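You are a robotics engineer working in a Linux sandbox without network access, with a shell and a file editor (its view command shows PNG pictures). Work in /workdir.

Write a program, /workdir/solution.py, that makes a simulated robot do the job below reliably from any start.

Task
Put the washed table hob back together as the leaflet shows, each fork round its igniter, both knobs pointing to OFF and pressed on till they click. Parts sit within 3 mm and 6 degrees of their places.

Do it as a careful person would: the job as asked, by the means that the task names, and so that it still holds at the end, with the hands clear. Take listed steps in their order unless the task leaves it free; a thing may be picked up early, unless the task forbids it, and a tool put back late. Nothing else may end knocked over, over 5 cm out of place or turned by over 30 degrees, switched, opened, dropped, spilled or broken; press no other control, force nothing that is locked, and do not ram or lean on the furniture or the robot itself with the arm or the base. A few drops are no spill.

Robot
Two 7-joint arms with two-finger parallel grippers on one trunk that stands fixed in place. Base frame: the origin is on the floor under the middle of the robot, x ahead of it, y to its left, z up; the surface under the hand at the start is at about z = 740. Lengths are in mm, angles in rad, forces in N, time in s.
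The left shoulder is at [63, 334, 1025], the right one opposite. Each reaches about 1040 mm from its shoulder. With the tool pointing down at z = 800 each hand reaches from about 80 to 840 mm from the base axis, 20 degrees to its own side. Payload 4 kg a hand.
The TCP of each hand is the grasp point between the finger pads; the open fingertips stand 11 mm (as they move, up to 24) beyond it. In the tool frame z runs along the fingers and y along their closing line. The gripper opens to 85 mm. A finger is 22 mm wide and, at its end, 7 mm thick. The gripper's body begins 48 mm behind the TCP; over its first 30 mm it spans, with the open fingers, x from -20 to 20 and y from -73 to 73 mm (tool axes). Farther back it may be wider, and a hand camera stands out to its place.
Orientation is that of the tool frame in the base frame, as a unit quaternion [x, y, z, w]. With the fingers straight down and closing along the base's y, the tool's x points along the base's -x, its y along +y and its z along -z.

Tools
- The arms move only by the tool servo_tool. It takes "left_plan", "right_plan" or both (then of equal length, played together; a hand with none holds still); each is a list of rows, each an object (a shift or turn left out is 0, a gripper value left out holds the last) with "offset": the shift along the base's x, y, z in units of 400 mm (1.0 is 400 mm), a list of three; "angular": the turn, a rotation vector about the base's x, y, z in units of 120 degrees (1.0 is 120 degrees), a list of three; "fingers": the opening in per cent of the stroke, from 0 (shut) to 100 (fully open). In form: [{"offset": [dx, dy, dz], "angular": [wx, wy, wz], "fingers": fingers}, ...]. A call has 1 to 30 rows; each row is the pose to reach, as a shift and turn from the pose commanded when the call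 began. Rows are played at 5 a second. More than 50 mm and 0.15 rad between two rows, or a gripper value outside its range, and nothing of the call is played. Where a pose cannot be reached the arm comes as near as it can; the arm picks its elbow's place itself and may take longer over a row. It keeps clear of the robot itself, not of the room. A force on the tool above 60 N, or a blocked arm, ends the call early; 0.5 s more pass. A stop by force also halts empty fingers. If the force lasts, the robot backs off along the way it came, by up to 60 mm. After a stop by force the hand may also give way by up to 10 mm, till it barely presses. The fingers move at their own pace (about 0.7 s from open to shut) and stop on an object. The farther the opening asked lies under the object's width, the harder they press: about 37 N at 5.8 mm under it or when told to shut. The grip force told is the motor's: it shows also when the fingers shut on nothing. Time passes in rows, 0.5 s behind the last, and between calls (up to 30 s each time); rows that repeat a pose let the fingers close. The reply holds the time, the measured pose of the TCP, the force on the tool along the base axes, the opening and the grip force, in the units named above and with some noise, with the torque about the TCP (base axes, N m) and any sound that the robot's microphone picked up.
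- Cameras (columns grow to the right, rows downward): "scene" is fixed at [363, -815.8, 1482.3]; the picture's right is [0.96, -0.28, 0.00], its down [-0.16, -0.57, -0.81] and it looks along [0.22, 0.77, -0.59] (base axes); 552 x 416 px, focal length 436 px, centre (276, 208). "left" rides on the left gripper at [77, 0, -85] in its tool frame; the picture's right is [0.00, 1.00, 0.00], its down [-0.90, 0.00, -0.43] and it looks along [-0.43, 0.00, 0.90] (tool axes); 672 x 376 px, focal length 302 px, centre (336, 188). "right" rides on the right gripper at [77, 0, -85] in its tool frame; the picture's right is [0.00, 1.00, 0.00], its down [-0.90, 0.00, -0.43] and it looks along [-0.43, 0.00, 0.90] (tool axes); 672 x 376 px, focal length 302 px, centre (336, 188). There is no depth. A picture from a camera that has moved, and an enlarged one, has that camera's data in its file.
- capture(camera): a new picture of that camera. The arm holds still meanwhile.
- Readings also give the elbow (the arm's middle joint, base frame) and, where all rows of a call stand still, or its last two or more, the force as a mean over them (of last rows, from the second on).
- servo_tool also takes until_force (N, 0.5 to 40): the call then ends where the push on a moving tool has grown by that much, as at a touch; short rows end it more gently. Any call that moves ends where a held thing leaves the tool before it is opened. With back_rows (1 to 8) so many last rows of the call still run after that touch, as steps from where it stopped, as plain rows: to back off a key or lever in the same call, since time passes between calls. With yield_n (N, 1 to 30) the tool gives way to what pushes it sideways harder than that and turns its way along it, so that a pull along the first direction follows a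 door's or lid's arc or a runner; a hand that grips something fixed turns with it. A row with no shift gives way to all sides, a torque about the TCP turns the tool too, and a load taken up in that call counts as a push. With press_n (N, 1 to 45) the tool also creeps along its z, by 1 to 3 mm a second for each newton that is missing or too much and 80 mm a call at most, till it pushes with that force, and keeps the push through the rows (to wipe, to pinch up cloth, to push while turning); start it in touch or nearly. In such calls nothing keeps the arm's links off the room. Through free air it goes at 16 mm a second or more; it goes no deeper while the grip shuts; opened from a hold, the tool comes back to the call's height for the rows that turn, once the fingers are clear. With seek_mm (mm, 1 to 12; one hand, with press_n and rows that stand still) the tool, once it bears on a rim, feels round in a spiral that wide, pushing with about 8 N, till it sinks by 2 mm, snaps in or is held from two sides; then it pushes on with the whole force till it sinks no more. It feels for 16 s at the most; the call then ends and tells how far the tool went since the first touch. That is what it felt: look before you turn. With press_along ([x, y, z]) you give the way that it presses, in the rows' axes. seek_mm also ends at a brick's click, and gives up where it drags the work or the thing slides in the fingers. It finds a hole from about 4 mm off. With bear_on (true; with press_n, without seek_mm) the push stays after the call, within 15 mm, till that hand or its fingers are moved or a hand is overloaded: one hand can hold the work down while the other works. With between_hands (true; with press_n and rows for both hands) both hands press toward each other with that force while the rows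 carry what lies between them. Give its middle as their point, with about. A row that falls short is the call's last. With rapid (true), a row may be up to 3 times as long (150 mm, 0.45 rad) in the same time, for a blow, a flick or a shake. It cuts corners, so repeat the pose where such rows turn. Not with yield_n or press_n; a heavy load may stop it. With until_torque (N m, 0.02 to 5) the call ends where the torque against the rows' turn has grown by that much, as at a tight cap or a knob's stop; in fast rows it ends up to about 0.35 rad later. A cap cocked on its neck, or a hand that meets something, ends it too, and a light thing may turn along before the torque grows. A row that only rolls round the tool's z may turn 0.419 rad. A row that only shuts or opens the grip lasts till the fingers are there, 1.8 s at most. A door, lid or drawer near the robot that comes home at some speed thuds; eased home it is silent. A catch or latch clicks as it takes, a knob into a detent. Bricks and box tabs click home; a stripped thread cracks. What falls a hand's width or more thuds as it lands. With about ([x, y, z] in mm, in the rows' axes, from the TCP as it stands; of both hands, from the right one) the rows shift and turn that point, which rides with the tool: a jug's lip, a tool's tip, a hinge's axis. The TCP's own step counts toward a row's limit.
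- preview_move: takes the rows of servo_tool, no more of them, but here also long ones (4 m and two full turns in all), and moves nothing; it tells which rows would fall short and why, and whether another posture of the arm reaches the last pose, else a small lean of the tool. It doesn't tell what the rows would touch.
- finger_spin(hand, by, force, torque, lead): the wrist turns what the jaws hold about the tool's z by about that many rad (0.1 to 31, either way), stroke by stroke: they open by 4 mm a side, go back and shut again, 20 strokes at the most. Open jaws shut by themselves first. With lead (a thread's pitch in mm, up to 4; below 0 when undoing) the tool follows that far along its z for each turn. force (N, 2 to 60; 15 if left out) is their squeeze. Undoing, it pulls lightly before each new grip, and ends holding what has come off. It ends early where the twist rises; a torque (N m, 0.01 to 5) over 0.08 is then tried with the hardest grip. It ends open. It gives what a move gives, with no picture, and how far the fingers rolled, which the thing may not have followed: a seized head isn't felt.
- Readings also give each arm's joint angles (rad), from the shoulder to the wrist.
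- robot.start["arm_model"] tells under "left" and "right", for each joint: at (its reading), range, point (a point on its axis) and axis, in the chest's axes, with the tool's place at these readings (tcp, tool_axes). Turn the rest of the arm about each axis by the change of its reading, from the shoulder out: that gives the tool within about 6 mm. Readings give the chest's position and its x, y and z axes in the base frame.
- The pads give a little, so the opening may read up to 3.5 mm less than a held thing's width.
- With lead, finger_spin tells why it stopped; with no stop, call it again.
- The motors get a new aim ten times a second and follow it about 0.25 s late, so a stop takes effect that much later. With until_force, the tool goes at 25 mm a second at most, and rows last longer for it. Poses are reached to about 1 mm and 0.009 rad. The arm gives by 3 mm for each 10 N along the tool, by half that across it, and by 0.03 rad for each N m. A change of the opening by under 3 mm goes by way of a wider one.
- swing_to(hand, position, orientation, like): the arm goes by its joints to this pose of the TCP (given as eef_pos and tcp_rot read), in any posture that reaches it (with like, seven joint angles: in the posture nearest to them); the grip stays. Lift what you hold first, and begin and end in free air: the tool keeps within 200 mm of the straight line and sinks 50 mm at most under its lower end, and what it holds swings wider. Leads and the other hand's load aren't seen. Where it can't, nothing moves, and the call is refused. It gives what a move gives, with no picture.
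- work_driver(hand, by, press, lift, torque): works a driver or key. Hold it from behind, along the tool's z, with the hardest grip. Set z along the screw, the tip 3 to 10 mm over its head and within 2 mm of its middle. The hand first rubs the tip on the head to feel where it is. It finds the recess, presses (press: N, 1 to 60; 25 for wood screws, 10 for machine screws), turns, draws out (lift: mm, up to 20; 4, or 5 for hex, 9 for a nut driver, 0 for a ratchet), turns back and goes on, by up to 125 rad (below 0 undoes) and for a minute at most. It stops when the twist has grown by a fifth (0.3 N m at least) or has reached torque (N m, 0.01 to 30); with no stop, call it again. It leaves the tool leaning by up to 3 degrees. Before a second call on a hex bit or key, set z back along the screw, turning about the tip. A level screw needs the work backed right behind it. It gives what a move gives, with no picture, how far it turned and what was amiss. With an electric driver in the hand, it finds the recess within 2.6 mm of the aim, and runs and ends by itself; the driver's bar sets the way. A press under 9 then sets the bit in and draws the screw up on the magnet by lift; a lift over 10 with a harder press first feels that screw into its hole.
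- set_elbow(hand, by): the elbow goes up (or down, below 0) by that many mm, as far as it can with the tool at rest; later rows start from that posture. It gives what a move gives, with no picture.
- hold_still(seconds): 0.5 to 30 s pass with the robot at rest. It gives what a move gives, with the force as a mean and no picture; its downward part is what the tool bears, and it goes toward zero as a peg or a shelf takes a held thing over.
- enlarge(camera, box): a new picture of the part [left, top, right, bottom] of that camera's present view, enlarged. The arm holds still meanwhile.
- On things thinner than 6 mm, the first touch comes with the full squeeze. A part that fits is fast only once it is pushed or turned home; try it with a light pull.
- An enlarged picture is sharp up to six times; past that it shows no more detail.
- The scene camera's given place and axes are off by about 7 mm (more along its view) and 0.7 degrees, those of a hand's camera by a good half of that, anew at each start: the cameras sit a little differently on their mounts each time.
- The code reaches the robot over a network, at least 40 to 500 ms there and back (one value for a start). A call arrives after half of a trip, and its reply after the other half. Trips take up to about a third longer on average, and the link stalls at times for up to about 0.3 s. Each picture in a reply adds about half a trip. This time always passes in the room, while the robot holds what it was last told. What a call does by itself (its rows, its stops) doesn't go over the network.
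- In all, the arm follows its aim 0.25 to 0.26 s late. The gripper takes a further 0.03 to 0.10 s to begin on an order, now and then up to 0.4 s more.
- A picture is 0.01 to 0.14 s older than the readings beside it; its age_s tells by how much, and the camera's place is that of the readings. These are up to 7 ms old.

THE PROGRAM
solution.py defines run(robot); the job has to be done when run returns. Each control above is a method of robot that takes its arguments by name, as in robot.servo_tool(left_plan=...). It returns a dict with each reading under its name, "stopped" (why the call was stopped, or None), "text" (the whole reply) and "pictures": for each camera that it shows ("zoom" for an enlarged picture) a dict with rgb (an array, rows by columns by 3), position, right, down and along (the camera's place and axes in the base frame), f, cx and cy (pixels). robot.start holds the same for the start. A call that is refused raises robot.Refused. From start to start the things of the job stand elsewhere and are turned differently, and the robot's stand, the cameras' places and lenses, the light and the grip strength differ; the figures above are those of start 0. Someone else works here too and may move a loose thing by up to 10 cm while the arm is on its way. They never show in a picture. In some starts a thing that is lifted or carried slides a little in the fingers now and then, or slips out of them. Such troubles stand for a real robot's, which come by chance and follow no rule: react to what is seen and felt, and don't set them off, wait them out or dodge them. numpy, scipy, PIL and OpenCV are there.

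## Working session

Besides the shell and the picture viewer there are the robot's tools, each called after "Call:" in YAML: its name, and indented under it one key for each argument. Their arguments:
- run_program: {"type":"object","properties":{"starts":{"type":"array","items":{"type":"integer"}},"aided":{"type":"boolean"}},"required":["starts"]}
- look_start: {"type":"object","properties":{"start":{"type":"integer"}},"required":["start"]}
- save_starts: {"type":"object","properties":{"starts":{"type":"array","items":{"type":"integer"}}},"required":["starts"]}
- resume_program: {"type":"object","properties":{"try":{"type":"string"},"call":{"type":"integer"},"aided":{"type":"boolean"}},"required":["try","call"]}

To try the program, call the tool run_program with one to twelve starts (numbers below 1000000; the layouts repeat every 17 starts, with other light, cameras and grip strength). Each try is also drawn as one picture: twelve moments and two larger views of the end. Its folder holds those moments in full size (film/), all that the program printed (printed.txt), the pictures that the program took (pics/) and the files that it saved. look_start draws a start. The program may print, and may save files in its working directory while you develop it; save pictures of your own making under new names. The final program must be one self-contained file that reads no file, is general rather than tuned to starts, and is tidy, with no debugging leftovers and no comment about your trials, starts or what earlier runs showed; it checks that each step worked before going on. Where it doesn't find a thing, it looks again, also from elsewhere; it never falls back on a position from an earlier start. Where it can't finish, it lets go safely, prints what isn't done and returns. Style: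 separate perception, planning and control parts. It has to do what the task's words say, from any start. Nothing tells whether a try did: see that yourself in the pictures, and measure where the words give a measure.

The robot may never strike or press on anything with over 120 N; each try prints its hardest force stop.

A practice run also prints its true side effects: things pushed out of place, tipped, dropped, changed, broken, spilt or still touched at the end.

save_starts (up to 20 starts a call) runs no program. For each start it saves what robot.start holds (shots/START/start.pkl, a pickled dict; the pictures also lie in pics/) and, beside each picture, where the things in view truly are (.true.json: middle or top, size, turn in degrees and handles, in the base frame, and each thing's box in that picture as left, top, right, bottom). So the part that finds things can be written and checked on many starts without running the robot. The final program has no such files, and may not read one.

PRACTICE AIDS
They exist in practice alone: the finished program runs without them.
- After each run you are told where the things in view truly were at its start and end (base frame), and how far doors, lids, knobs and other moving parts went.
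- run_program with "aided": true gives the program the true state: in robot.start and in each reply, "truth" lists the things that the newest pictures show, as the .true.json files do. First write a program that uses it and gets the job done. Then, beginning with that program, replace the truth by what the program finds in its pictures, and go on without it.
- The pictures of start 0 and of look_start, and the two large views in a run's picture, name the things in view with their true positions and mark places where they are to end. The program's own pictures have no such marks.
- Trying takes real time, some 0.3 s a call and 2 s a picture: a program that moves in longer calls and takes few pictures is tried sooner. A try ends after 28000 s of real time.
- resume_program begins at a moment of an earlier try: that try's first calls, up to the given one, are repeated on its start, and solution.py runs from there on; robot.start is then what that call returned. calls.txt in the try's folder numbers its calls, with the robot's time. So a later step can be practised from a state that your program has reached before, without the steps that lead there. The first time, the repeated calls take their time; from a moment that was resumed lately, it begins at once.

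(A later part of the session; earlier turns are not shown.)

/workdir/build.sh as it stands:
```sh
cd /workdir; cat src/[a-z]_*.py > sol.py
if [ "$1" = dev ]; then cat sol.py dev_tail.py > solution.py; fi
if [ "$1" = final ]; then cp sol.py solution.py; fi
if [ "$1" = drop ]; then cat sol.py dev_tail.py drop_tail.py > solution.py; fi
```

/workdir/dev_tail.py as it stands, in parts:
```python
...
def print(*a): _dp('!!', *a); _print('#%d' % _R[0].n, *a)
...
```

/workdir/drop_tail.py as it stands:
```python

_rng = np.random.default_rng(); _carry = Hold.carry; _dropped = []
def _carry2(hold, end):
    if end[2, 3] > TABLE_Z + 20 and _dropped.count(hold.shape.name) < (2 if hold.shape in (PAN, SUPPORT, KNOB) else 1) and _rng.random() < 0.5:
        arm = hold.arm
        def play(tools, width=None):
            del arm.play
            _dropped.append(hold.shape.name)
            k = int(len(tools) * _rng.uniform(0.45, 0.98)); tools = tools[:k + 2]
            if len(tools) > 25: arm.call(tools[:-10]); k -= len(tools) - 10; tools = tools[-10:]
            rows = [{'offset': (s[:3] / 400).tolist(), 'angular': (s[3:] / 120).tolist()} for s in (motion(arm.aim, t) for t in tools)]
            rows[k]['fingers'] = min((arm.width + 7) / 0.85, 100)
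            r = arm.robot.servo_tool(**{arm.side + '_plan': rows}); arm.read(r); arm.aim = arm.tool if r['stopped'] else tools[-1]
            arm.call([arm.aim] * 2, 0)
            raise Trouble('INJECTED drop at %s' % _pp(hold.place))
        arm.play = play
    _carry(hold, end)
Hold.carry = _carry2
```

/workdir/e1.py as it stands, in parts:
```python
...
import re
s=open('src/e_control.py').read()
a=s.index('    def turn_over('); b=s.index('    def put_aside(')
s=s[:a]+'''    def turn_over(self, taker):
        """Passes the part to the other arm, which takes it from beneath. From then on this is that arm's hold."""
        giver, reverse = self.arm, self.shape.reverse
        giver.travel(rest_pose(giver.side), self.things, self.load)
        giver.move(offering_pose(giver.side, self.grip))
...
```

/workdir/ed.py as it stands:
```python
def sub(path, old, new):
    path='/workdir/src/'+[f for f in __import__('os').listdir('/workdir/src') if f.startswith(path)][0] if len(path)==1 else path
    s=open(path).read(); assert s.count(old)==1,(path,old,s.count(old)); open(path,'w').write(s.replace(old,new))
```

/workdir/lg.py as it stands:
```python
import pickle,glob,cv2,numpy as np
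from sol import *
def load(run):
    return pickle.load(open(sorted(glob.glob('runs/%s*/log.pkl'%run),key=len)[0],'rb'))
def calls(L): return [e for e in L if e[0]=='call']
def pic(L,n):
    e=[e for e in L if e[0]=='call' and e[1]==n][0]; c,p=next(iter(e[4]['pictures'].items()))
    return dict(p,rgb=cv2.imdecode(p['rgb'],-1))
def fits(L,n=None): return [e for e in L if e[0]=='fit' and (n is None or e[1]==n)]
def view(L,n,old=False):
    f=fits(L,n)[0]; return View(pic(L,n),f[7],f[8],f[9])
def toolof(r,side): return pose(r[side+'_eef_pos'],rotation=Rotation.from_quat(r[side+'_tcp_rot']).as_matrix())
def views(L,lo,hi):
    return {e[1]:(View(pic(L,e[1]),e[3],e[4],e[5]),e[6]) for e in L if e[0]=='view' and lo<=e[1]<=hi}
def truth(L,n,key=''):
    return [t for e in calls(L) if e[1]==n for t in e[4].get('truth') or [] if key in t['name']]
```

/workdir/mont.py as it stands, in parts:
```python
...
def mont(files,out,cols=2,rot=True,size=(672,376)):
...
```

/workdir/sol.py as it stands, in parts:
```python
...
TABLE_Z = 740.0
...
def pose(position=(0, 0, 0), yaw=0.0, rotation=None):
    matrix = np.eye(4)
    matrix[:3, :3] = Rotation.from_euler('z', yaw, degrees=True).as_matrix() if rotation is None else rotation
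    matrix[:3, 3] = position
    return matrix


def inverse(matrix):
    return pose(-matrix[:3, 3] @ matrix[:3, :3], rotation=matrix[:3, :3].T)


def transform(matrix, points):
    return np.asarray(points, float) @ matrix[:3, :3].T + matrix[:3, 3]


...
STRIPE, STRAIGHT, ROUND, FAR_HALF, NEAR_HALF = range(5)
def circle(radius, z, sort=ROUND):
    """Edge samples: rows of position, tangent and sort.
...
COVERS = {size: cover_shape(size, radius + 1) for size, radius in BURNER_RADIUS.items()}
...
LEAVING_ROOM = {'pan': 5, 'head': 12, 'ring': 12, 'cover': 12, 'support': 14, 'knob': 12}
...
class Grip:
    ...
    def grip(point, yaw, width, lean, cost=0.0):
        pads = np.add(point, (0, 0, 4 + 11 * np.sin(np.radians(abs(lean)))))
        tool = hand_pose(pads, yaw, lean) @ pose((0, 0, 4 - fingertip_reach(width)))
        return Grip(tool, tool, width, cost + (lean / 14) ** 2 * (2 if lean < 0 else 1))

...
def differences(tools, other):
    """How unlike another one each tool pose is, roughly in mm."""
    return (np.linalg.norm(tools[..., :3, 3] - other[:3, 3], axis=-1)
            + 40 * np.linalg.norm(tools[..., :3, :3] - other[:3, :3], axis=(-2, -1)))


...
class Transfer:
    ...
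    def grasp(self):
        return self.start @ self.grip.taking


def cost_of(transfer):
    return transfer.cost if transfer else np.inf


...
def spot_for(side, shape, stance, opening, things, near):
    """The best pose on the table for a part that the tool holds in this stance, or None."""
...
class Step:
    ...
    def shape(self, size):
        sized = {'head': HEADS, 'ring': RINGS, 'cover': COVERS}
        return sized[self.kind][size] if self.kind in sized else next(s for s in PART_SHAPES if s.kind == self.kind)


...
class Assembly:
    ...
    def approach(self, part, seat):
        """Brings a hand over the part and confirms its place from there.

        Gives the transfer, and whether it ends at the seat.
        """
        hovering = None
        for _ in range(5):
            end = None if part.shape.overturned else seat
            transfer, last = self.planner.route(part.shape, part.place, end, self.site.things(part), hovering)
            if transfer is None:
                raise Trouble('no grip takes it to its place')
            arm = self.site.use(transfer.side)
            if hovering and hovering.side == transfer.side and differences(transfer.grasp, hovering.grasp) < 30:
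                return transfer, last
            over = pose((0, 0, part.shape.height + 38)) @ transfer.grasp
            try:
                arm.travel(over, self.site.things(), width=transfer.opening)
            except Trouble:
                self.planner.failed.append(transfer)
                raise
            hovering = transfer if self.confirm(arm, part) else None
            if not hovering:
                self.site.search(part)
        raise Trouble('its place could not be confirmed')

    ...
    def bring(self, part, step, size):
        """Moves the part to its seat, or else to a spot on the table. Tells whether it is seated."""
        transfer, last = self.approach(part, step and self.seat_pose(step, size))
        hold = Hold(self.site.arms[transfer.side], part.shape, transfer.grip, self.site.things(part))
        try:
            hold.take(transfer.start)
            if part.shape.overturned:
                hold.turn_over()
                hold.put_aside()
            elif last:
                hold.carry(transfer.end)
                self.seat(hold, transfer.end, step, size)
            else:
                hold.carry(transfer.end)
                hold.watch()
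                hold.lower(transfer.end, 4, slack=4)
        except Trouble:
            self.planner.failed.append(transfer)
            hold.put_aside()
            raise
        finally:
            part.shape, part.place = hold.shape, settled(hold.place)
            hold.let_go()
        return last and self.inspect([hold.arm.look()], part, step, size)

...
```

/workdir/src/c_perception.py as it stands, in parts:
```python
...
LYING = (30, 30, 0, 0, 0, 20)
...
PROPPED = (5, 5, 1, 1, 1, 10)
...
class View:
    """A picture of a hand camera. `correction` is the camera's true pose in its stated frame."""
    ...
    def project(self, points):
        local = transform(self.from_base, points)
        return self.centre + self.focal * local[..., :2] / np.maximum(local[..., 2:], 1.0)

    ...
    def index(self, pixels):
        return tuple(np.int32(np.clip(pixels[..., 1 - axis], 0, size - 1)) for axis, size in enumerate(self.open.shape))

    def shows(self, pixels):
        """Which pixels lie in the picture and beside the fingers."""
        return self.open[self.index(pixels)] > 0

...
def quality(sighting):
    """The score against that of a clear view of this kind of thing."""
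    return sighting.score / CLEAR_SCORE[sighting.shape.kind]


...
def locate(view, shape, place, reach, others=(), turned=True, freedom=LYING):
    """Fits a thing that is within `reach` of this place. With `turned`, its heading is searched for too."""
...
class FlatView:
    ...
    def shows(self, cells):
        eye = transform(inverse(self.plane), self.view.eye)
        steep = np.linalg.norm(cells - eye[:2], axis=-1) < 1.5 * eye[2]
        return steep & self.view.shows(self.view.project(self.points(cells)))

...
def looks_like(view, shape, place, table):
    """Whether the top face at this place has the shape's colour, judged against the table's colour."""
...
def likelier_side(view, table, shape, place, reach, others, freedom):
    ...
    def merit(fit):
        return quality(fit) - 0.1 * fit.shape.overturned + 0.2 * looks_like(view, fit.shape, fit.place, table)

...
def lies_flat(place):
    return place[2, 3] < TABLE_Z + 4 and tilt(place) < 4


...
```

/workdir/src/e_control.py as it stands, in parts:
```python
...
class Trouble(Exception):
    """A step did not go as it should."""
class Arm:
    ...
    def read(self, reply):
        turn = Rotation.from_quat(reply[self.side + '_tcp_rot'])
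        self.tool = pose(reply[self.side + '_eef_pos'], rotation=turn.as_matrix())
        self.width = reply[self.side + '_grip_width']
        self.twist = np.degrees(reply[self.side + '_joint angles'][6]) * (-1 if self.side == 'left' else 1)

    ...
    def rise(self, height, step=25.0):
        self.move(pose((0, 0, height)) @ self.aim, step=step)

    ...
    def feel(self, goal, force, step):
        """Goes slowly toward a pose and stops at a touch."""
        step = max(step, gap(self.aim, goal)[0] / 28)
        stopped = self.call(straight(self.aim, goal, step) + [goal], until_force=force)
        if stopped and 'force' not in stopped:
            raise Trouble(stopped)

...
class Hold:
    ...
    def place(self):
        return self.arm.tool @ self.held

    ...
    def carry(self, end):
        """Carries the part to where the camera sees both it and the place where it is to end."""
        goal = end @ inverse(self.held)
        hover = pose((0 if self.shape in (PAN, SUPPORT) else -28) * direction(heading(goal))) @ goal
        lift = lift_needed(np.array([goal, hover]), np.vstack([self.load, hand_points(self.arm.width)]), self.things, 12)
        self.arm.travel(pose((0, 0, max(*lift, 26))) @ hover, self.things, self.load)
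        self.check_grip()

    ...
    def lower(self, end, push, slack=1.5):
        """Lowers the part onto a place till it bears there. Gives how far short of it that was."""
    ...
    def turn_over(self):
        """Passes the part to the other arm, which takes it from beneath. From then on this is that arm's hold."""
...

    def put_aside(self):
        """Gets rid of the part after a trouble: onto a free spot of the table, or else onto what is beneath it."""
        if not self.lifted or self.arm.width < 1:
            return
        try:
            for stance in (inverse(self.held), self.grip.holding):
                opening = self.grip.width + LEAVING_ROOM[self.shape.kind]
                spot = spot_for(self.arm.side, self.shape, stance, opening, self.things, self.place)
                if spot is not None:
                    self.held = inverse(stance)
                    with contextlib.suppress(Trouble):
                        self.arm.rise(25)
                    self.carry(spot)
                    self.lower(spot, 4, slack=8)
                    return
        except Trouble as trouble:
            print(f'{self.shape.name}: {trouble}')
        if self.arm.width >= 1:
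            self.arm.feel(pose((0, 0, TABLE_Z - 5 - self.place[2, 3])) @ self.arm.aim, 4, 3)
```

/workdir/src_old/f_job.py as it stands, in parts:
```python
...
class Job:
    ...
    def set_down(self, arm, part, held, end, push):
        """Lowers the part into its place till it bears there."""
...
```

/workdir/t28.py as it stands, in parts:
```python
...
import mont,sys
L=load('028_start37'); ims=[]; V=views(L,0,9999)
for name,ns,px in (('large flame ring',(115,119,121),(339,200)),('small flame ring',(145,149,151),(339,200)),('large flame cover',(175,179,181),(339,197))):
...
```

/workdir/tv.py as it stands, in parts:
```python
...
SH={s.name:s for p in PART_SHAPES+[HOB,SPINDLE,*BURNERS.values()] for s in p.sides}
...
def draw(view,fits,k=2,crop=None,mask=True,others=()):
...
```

```bash
cd /workdir && python - <<'E'
from lg import *
L=load('030_start39')
for e in calls(L):
    if 190<=e[1]<=203:
        r=e[4]; print(e[1],e[2],{k:v for k,v in e[3].items() if not k.endswith('plan')},r['left_eef_pos'],r['left_grip_width'],r['left_force'],str(r['stopped'])[:50],[(t['centre'],t['yaw']) for t in truth(L,e[1],'large burner head')])
E
grep -n -B6 -A3 "left the tool" runs/030_start*/dev.txt | grep -v "misfit\|inspect" | cut -c1-200
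```

```text
runs/030_start37/dev.txt-127-   #278 confirm    locate   large flame cover q0.76 c1.00 d[3.2 -1.3 0.0] r[0.0 0.0 -0.0] (482.9 98.4 740.0 h44.8 t0.0)
runs/030_start37/dev.txt-128-   #278 confirm    locate   overturned large flame cover q0.78 c1.00 d[0.6 -0.2 0.0] r[0.0 0.0 0.0] (480.4 99.4 740.0 h44.8 t0.0)
runs/030_start37/dev.txt-129-608s overturned large flame cover left last=False cost 0.0 lean -0 from az-29 d479 tw-1 to az-31 d444 tw1
runs/030_start37/dev.txt-130-   #282 took w59.1 F[0.0, -0.3, -2.1]
runs/030_start37/dev.txt:131:     call 283 {} stopped: stopped in row 8 (left hand): the held thing left the tool; the commanded pose is now the measured one heard: None
runs/030_start37/dev.txt:132:!! overturned large flame cover: stopped in row 8 (left hand): the held thing left the tool; the commanded pose is now the measured one
runs/030_start37/dev.txt-133-!!    search overturned large flame cover (482.0 195.1 740.0 h0.0 t0.0)
runs/030_start37/dev.txt-134-   #291 confirm    locate   overturned large flame cover q0.95 c1.00 d[-0.3 0.3 0.0] r[0.0 0.0 -0.0] (481.7 195.3 740.0 h0.0 t0.0)
runs/030_start37/dev.txt-135-   #291 confirm    locate   large flame cover q0.82 c1.00 d[3.4 -0.1 0.0] r[0.0 0.0 0.0] (485.4 195.0 740.0 h0.0 t0.0)
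--
runs/030_start37/dev.txt-160-694s review done
runs/030_start37/dev.txt-161-   #322 confirm    locate   large flame cover q0.96 c1.00 d[1.1 0.9 0.0] r[0.0 0.0 0.0] (480.8 1.1 740.0 h44.9 t0.0)
runs/030_start37/dev.txt-162-   #322 confirm    locate   overturned large flame cover q0.47 c1.00 d[-1.0 3.6 0.0] r[0.0 0.0 0.0] (478.8 3.8 740.0 h44.9 t0.0)
runs/030_start37/dev.txt-163-698s large flame cover left last=True cost 1.3 lean -0 from az-38 d534 tw-7 to az-6 d660 tw8
runs/030_start37/dev.txt-164-   #326 took w59.6 F[0.0, -0.5, -1.5]
runs/030_start37/dev.txt:165:     call 327 {} stopped: stopped in row 8 (left hand): the held thing left the tool; the commanded pose is now the measured one heard: None
runs/030_start37/dev.txt:166:!! large flame cover: stopped in row 8 (left hand): the held thing left the tool; the commanded pose is now the measured one
runs/030_start37/dev.txt-167-!!    search large flame cover (480.8 -1.7 740.0 h-0.0 t0.0)
--
runs/030_start37/dev.txt-204-   #358 confirm    locate   small flame cover q0.96 c1.00 d[0.1 -0.0 0.0] r[0.0 0.0 -0.0] (489.5 302.8 740.0 h-0.0 t0.0)
runs/030_start37/dev.txt-205-   #358 confirm    locate   overturned small flame cover q0.54 c1.00 d[-0.6 0.4 0.0] r[0.0 0.0 -0.0] (488.8 303.1 740.0 h-0.0 t0.0)
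runs/030_start37/dev.txt-206-754s small flame cover left last=True cost 1.7 lean 10 from az-3 d428 tw-42 to az-22 d712 tw9
runs/030_start37/dev.txt:207:     call 362 {} stopped: stopped in row 4 (left hand): the held thing left the tool; the commanded pose is now the measured one heard: None
runs/030_start37/dev.txt:208:!! small flame cover: stopped in row 4 (left hand): the held thing left the tool; the commanded pose is now the measured one
runs/030_start37/dev.txt-209-!!    search small flame cover (492.1 304.1 740.0 h0.0 t0.0)
--
runs/030_start39/dev.txt-18-   #94 confirm    locate   small flame cover q0.94 c1.00 d[0.1 0.2 0.0] r[0.0 0.0 0.0] (450.3 -140.9 740.0 h0.0 t0.0)
runs/030_start39/dev.txt-19-   #94 confirm    locate   overturned small flame cover q0.52 c1.00 d[-3.2 -1.9 0.0] r[0.0 0.0 -0.0] (447.0 -143.0 740.0 h-0.0 t0.0)
runs/030_start39/dev.txt-20-248s small flame cover right last=False cost 0.0 lean -0 from az26 d434 tw4 to az27 d425 tw3
runs/030_start39/dev.txt-21-   #98 took w48.0 F[0.5, -0.1, -0.1]
runs/030_start39/dev.txt-22-   #101 watch      fit_held small flame cover q0.96 c0.83 d[0.0 0.2 0.3] r[-0.1 -0.8 -0.0] (519.5 26.0 979.2 h0.8 t89.7)
runs/030_start39/dev.txt-23-!! FLIPPED small flame cover right grip w48.0 -> left w47.7 36s
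runs/030_start39/dev.txt:24:     call 109 {} stopped: stopped in row 18 (left hand): the held thing left the tool; the commanded pose is now the measured one heard: None
runs/030_start39/dev.txt:25:!! overturned small flame cover: stopped in row 18 (left hand): the held thing left the tool; the commanded pose is now the measured one
runs/030_start39/dev.txt-26-   #117 confirm    locate   hob knob          q1.03 c1.00 d[0.3 0.5 0.0] r[0.0 0.0 0.7] (340.4 96.0 740.0 h-20.8 t0.0)
runs/030_start39/dev.txt-27-   #117 confirm    locate   overturned hob knob q0.49 c1.00 d[6.4 -0.1 0.0] r[0.0 0.0 0.0] (346.5 95.5 740.0 h-21.5 t0.0)
runs/030_start39/dev.txt-28-310s hob knob left last=False cost 0.1 lean -0 from az-40 d365 tw19 to az-39 d362 tw-6
--
runs/030_start42/dev.txt-30-   #131 lower short -3.0 off [-1.2 -0.9] F[-0.2, 0.1, -0.8]
runs/030_start42/dev.txt-31-   #139 confirm    locate   large flame ring  q0.81 c1.00 d[1.2 0.4 -3.0] r[0.1 -1.4 -7.1] (601.1 -59.9 741.3 h22.8 t1.4)
runs/030_start42/dev.txt-32-   #139 confirm    locate   overturned large flame ring q0.96 c1.00 d[2.5 1.4 -0.3] r[0.3 -0.5 0.1] (602.4 -58.9 744.0 h30.0 t0.6)
runs/030_start42/dev.txt-33-317s overturned large flame ring right last=False cost 0.2 lean 1 from az27 d606 tw3 to az25 d550 tw5
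runs/030_start42/dev.txt-34-   #143 took w56.8 F[0.5, -0.1, 0.2]
runs/030_start42/dev.txt-35-   #146 watch      fit_held overturned large flame ring q1.04 c0.91 d[-4.1 0.1 6.1] r[0.5 -1.7 -2.8] (516.2 28.2 980.4 h2.0 t90.2)
runs/030_start42/dev.txt:36:     call 154 {} stopped: stopped in row 6 (left hand): the held thing left the tool; the commanded pose is now the measured one heard: thud
runs/030_start42/dev.txt:37:!! large flame ring: stopped in row 6 (left hand): the held thing left the tool; the commanded pose is now the measured one
runs/030_start42/dev.txt-38-   #160 confirm    locate   large flame ring  q0.14 c1.00 d[3.2 9.8 -0.0] r[-0.0 -0.1 3.6] (435.6 436.8 931.4 h15.2 t0.3)
runs/030_start42/dev.txt-39-   #160 confirm    locate   overturned large flame ring q0.15 c1.00 d[2.9 1.4 -0.1] r[0.0 -0.1 -0.0] (435.2 428.5 931.3 h11.5 t0.3)
runs/030_start42/dev.txt-40-!!    search large flame ring (512.7 543.0 740.0 h-4.5 t0.0)Traceback (most recent call last):
  File "<stdin>", line 5, in <module>
KeyError: 'left_eef_pos'
```

```bash
cd /workdir && python - <<'E'
from lg import *
L=load('030_start39')
for e in calls(L):
    if 190<=e[1]<=203:
        r=e[4]; print(e[1],e[2],{k:v for k,v in e[3].items() if not k.endswith('plan')},r.get('left_eef_pos'),r.get('left_grip_width'),r.get('left_force'),str(r['stopped'])[:50],[(t['centre'],t['yaw']) for t in truth(L,e[1],'large burner head')])
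E
sed -n 128,140p runs/030_start42/calls.txt | cut -c1-200; sed -n 24,32p runs/030_start42/dev.txt | cut -c1-200
```

```text
190 capture {'camera': 'right'} None None None None [([361.0, 277.0, 751.0], -81.0)]
191 servo_tool {} [349.9, 479.6, 989.7] 85.1 [0.4, -1.0, 1.0] None [([361.0, 277.0, 751.0], -81.0)]
192 swing_to {'hand': 'right', 'position': [350.0, -480.0, 990.0], 'orientation': [0.9762960071199334, -0.21643961393810288, -0.0, -0.0], 'like': [-0.47123889803846897, 0.10471975511965978, 0.0, 1.9373154697137058, 0.0, 1.0995574287564276, 0.0]} [349.9, 479.7, 989.7] 85.1 [0.0, -0.4, 0.9] None [([361.0, 277.0, 751.0], -81.0)]
193 servo_tool {} [366.1, 278.1, 826.7] 76.6 [0.2, 0.1, 0.9] None [([361.0, 277.0, 751.0], -81.0)]
194 capture {'camera': 'left'} None None None None [([361.0, 277.0, 751.0], -81.0)]
195 servo_tool {} [365.1, 277.9, 790.7] 76.6 [0.1, -0.2, 0.5] None [([348.0, 332.0, 751.0], -78.0)]
196 servo_tool {'until_force': 3.5} [366.3, 277.0, 777.0] 76.6 [1.1, -0.5, 1.2] stopped in row 7 (left hand): the force on the too [([348.0, 332.0, 751.0], -78.0)]
197 servo_tool {} [366.2, 277.0, 777.1] 85.2 [-0.7, 0.0, 0.0] None [([348.0, 332.0, 751.0], -78.0)]
198 servo_tool {} [365.7, 277.3, 833.9] 85.2 [-0.2, 0.0, -0.5] None [([348.0, 332.0, 751.0], -78.0)]
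199 servo_tool {} [349.9, 480.9, 989.9] 85.2 [-0.6, -0.5, -0.7] None [([348.0, 332.0, 751.0], -78.0)]
200 swing_to {'hand': 'left', 'position': [350.0, 480.0, 990.0], 'orientation': [0.9762960071199334, 0.21643961393810288, 0.0, 0.0], 'like': [-0.47123889803846897, 0.10471975511965978, 0.0, 1.9373154697137058, 0.0, 1.0995574287564276, 0.0]} [350.0, 480.5, 989.5] 85.2 [0.5, 0.3, -0.6] None [([348.0, 332.0, 751.0], -78.0)]
201 servo_tool {} [332.9, 282.4, 971.0] 85.2 [-0.4, 0.6, 0.2] None [([348.0, 332.0, 751.0], -78.0)]
202 capture {'camera': 'left'} None None None None [([348.0, 332.0, 751.0], -78.0)]
203 servo_tool {} [644.2, 225.5, 970.3] 85.2 [0.2, 0.2, -0.7] None [([348.0, 332.0, 751.0], -78.0)]
128 294.5 s servo_tool
129 298.7 s servo_tool
130 299.9 s servo_tool
131 302.9 s servo_tool
132 304.6 s servo_tool
133 306.1 s servo_tool
134 309.5 s servo_tool
135 311.2 s swing_to
136 312.4 s servo_tool
137 313.2 s swing_to
138 317.0 s servo_tool
139 317.0 s capture
140 318.7 s servo_tool
   #114 confirm    locate   hob knob          q1.09 c1.00 d[0.0 -0.1 0.0] r[0.0 0.0 2.5] (499.0 370.3 740.0 h42.5 t0.0)
   #114 confirm    locate   overturned hob knob q0.48 c1.00 d[3.0 4.8 0.0] r[0.0 0.0 0.0] (501.9 375.2 740.0 h40.0 t0.0)
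258s hob knob left last=False cost 0.2 lean -0 from az5 d441 tw37 to az9 d446 tw-9
   #118 took w12.1 F[0.5, 0.6, 0.0]
   #121 watch      fit_held hob knob          q0.95 c0.61 d[1.5 -0.0 0.6] r[-0.1 0.5 0.1] (522.4 -39.2 979.2 h0.4 t90.1)
!! FLIPPED hob knob left grip w11.9 -> right w35.4 31s
   #131 lower short -3.0 off [-1.2 -0.9] F[-0.2, 0.1, -0.8]
   #139 confirm    locate   large flame ring  q0.81 c1.00 d[1.2 0.4 -3.0] r[0.1 -1.4 -7.1] (601.1 -59.9 741.3 h22.8 t1.4)
   #139 confirm    locate   overturned large flame ring q0.96 c1.00 d[2.5 1.4 -0.3] r[0.3 -0.5 0.1] (602.4 -58.9 744.0 h30.0 t0.6)
```

```bash
cd /workdir && cat > t32.py <<'E'
from lg import *
from tv import SH
import sys,re,os,collections
D=collections.defaultdict(list)
for d in sorted(glob.glob('runs/*')):
    if not re.match(sys.argv[1],d[5:]) or not os.path.exists(d+'/log.pkl'): continue
    L=load(d[5:]); seen=set()
    for f in fits(L):
        s=SH[f[3]]
        if f[11]=='confirm' and s.kind=='ring' and f[6]>0.3 and f[1] not in seen:
            seen.add(f[1]); s=s.reverse if s.overturned else s; fr=(12,LYING) if lies_flat(f[4]) else (5,PROPPED)
            v=View(pic(L,f[1]),f[7],f[8],f[9]); a,b=[locate(v,x,f[4],fr[0],freedom=fr[1]) for x in s.sides]
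            r,z=b.shape.face; px=v.project(transform(b.place,circle(r,z)[:,:3]))
            e=(np.abs(v.field[v.index(px)])*v.shows(px)).mean()
            t=[t['tilt'] for t in truth(L,f[1],s.name)]
            D[bool(t and t[0]>90)].append((e,quality(a),quality(b)))
np.set_printoptions(suppress=True,precision=2,linewidth=200)
for k,v in D.items(): v=np.array(v); print(k,len(v)); print(v[np.argsort(v[:,0])][:12].T)
E
python t32.py "0(2[3-7]|30)"
```

```text
False 62
[[0.12 0.16 0.34 0.49 0.55 0.57 0.57 0.59 0.61 0.61 0.62 0.63]
 [0.81 0.81 0.83 0.99 0.89 0.97 1.   1.02 0.94 0.94 1.11 1.  ]
 [0.96 1.12 1.2  0.66 0.98 0.61 0.72 0.65 0.66 0.64 0.82 0.66]]
True 1
[[0.25]
 [0.72]
 [1.13]]
```

```bash
cd /workdir && python - <<'E'
from ed import sub
sub('c', "quality(fit) - 0.1 * fit.shape.overturned", "quality(fit) - 0.07 * fit.shape.overturned")
sub('f', '''            if hovering and hovering.side == transfer.side and differences(transfer.grasp, hovering.grasp) < 30:
                return transfer, last
''', '''            if hovering and transfer.begins_like(hovering):
                return transfer, last
''')
sub('d', '''        return self.start @ self.grip.taking

''', '''        return self.start @ self.grip.taking

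    def begins_like(self, other):
        return (self.side, self.opening) == (other.side, other.opening) and differences(self.grasp, other.grasp) < 30

''')
s=open('src/e_control.py').read(); i=s.index('    def put_aside(self):')
s=s[:i]+'''    def set_down(self):
        """Sets the part down on a free spot of the table."""
        opening = self.grip.width + LEAVING_ROOM[self.shape.kind]
        for stance in (inverse(self.held), self.grip.holding):
            spot = spot_for(self.arm.side, self.shape, stance, opening, self.things, self.place)
            if spot is not None:
                self.held = inverse(stance)
                with contextlib.suppress(Trouble):
                    self.arm.rise(25)
                self.carry(spot)
                self.lower(spot, 4, slack=8)
                self.held = inverse(self.arm.tool) @ spot
                return
        raise Trouble('there is no free spot for it')

    def put_aside(self):
        """Gets rid of the part after a trouble: onto a free spot of the table, or else onto what is beneath it."""
        try:
            if self.lifted and self.arm.width >= 1:
                self.set_down()
        except Trouble as trouble:
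            print(f'{self.shape.name}: {trouble}')
            if self.arm.width >= 1:
                self.arm.feel(pose((0, 0, TABLE_Z - 5 - self.place[2, 3])) @ self.arm.aim, 4, 3)
'''
open('src/e_control.py','w').write(s)
sub('f', '''                hold.turn_over()
                hold.put_aside()
''', '''                hold.turn_over()
                hold.set_down()
''')
E
sh build.sh dev; grep -h -A1 "confirm" runs/030_start*/dev.txt | grep confirm | awk '{print $1,$4,$5,$6,$7,$8}' | paste - - | grep -v "knob" | head -70
```

```text
#38 large burner head q1.17 c1.00	#38 overturned large burner head q0.73
#63 small flame ring q1.12 c1.00	#63 overturned small flame ring q0.71
#88 large flame cover q0.88 c1.00	#88 overturned large flame cover q0.49
#138 drip pan q1.05 c0.89 d[0.1	#154 drip pan q1.08 c0.88 d[-0.4
#171 large burner head q0.63 c1.00	#171 overturned large burner head q0.95
#175 overturned large burner head q0.75	#175 large burner head q0.52 c1.00
#198 large burner head q1.12 c1.00	#198 overturned large burner head q0.69
#213 small burner head q1.20 c1.00	#213 overturned small burner head q0.75
#227 large flame ring q1.10 c1.00	#227 overturned large flame ring q0.74
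#241 small flame ring q0.83 c1.00	#241 overturned small flame ring q1.20
#264 small flame ring q1.13 c1.00	#264 overturned small flame ring q0.77
#278 large flame cover q0.76 c1.00	#278 overturned large flame cover q0.78
#291 overturned large flame cover q0.95	#291 large flame cover q0.82 c1.00
#322 large flame cover q0.96 c1.00	#322 overturned large flame cover q0.47
#343 large flame cover q1.00 c1.00	#343 overturned large flame cover q0.54
#358 small flame cover q0.96 c1.00	#358 overturned small flame cover q0.54
#378 small flame cover q1.00 c1.00	#378 overturned small flame cover q0.63
#393 pan support q1.00 c0.85 d[-0.6	#409 pan support q0.94 c0.91 d[-0.7
#44 small burner head q1.02 c1.00	#44 overturned small burner head q0.68
#69 large flame ring q1.10 c1.00	#69 overturned large flame ring q0.67
#94 small flame cover q0.94 c1.00	#94 overturned small flame cover q0.52
#142 small flame cover q0.34 c1.00	#142 overturned small flame cover q0.29
#148 small flame cover q0.96 c1.00	#148 overturned small flame cover q0.60
#162 drip pan q1.02 c0.86 d[0.1	#178 drip pan q1.15 c0.89 d[0.4
#194 large burner head q1.14 c1.00	#194 overturned large burner head q0.64
#212 large burner head q1.13 c1.00	#212 overturned large burner head q0.65
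#230 small burner head q0.66 c1.00	#230 overturned small burner head q0.94
#234 overturned small burner head q0.96	#234 small burner head q0.70 c1.00
#257 small burner head q1.08 c1.00	#257 overturned small burner head q0.79
#272 large flame ring q0.72 c1.00	#272 overturned large flame ring q1.13
#295 large flame ring q1.08 c1.00	#295 overturned large flame ring q0.64
#311 small flame ring q1.06 c1.00	#311 overturned small flame ring q0.54
#328 large flame cover q0.89 c1.00	#328 overturned large flame cover q0.47
#342 small flame cover q0.90 c1.00	#342 overturned small flame cover q0.43
#356 pan support q0.94 c0.73 d[-0.3	#372 pan support q0.96 c0.79 d[-2.0
#39 small burner head q1.03 c1.00	#39 overturned small burner head q0.70
#64 large flame ring q1.17 c1.00	#64 overturned large flame ring q0.61
#89 small flame cover q1.01 c1.00	#89 overturned small flame cover q0.44
#139 large flame ring q0.81 c1.00	#139 overturned large flame ring q0.96
#160 large flame ring q0.14 c1.00	#160 overturned large flame ring q0.15
#164 large flame ring q0.81 c1.00	#164 overturned large flame ring q1.12
#187 drip pan q1.03 c0.85 d[-0.4	#204 drip pan q1.20 c0.86 d[-0.3
#220 large burner head q0.72 c1.00	#220 overturned large burner head q0.55
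#234 small burner head q0.83 c1.00	#234 overturned small burner head q1.16
#257 small burner head q1.06 c1.00	#257 overturned small burner head q0.89
#271 large flame ring q1.10 c1.00	#271 overturned large flame ring q0.73
#285 small flame ring q1.07 c1.00	#285 overturned small flame ring q0.79
#299 large flame cover q0.97 c1.00	#299 overturned large flame cover q0.57
#313 small flame cover q0.88 c1.00	#313 overturned small flame cover q0.93
#336 small flame cover q1.05 c1.00	#336 overturned small flame cover q0.64
#350 pan support q0.96 c0.83 d[-1.2	#365 pan support q0.99 c0.92 d[-0.1
```

```bash
cd /workdir && cat > t33.py <<'E'
from lg import *
from tv import SH,draw
import sys,re,os,collections,mont
S=[]
for d in sorted(glob.glob('runs/*')):
    if not re.match('0(2[47]|30)',d[5:]) or not os.path.exists(d+'/log.pkl'): continue
    L=load(d[5:]); seen=set(); tab={e[1]:e[6] for e in L if e[0]=='view' and len(e)>6}
    for f in fits(L):
        s=SH[f[3]]
        if f[11]=='confirm' and s.kind=='cover' and f[6]>0.4 and f[1] not in seen:
            seen.add(f[1]); s=s.reverse if s.overturned else s
            S.append(((d[5:],f[1]) in (('030_start37',278),('030_start37',291),('030_start42',313)),View(pic(L,f[1]),f[7],f[8],f[9]),s,f[4],tab[f[1]]))
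L=load('028_start37'); v,t=views(L,175,175)[175]; S.append((True,v,COVERS['large'],pose((360.5,-99.3,740)),t))
np.set_printoptions(suppress=True,precision=2,linewidth=200)
up=np.array([o for o,*_ in S]); own=[locate(v,s,p,12) for o,v,s,p,t in S]
print('looks_like upright on overturned',[looks_like(v,s,f.place,t) for (o,v,s,p,t),f in zip(S,own) if o])
own=np.array([quality(f) for f in own])
def variant(R,k):
    b=R-11.7
    return [[circle(R-.1,8),circle(b,14),circle(b,8,NEAR_HALF)],[circle(R-.1,8),circle(b,14)],[circle(R-.1,8),circle(b,14),circle(R-.1,1.5,NEAR_HALF)],
      [circle(R-.1,8,FAR_HALF),circle(b,14),circle(R-.1,1.5,NEAR_HALF)],[circle(R-.1,8,FAR_HALF),circle(b,14,NEAR_HALF),circle(R-.1,1.5,NEAR_HALF)],[circle(R-.1,8),circle(b,14,NEAR_HALF),circle(R-.1,1.5,NEAR_HALF)]][k]
ims=[]
for k in range(6):
    F=[locate(v,replace(s.reverse,edges=variant(s.radius,k)),p,12) for o,v,s,p,t in S]; q=np.array([quality(f) for f in F])
    print(k,'overturned q',q[up],'diff',(q-own)[up],'upright diff',np.sort((q-own)[~up])[-5:])
    if k==2: ims=[draw(v,[(f.shape,f.place)],4,crop=12,mask=False) for (o,v,*_),f in zip(S,F) if o]
mont.mont(ims,'v/a.png',4,True,(300,300))
E
python t33.py
```

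```text
looks_like upright on overturned [False, False, False, False]
0 overturned q [0.78 0.95 0.93 0.72] diff [0.02 0.12 0.05 0.04] upright diff [-0.33 -0.3  -0.3  -0.26 -0.24]
1 overturned q [0.91 0.95 0.96 0.84] diff [0.15 0.13 0.07 0.16] upright diff [-0.28 -0.26 -0.26 -0.24 -0.18]
2 overturned q [0.91 0.97 0.95 0.89] diff [0.15 0.15 0.07 0.21] upright diff [-0.28 -0.27 -0.26 -0.25 -0.19]
3 overturned q [0.94 0.97 0.96 0.89] diff [0.18 0.15 0.08 0.21] upright diff [-0.26 -0.24 -0.22 -0.21 -0.16]
4 overturned q [1.08 1.06 1.02 1.03] diff [0.32 0.24 0.14 0.35] upright diff [-0.07 -0.04 -0.04 -0.02  0.01]
5 overturned q [1.03 1.05 1.02 1.01] diff [0.27 0.22 0.14 0.32] upright diff [-0.14 -0.14 -0.11 -0.11 -0.06]
```

View /workdir/v/a.png

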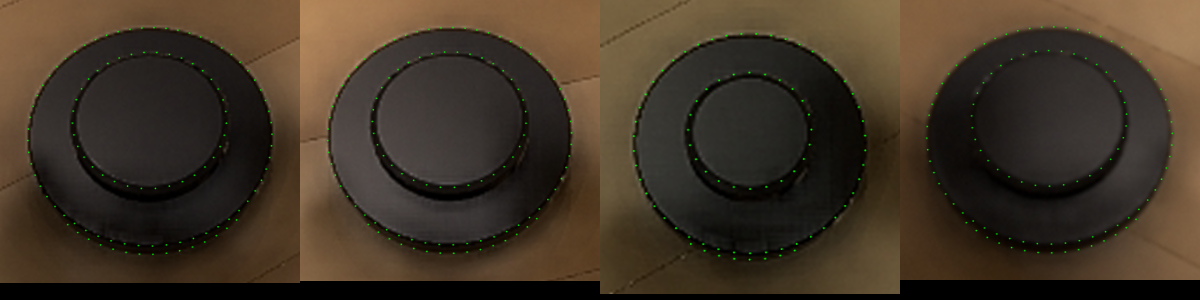

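```bash
cd /workdir && python - <<'E'
from ed import sub
sub('b', "edges = [circle(radius - 0.1, 8), circle(boss, 14), circle(boss, 8, NEAR_HALF)]", "edges = [circle(radius - 0.1, 8), circle(boss, 14), circle(radius - 0.1, 1.5, NEAR_HALF)]")
E
sh build.sh dev; python -c "import solution"; rm -rf src_flip1; cp -r src src_flip1
```

```text
(no output)
```

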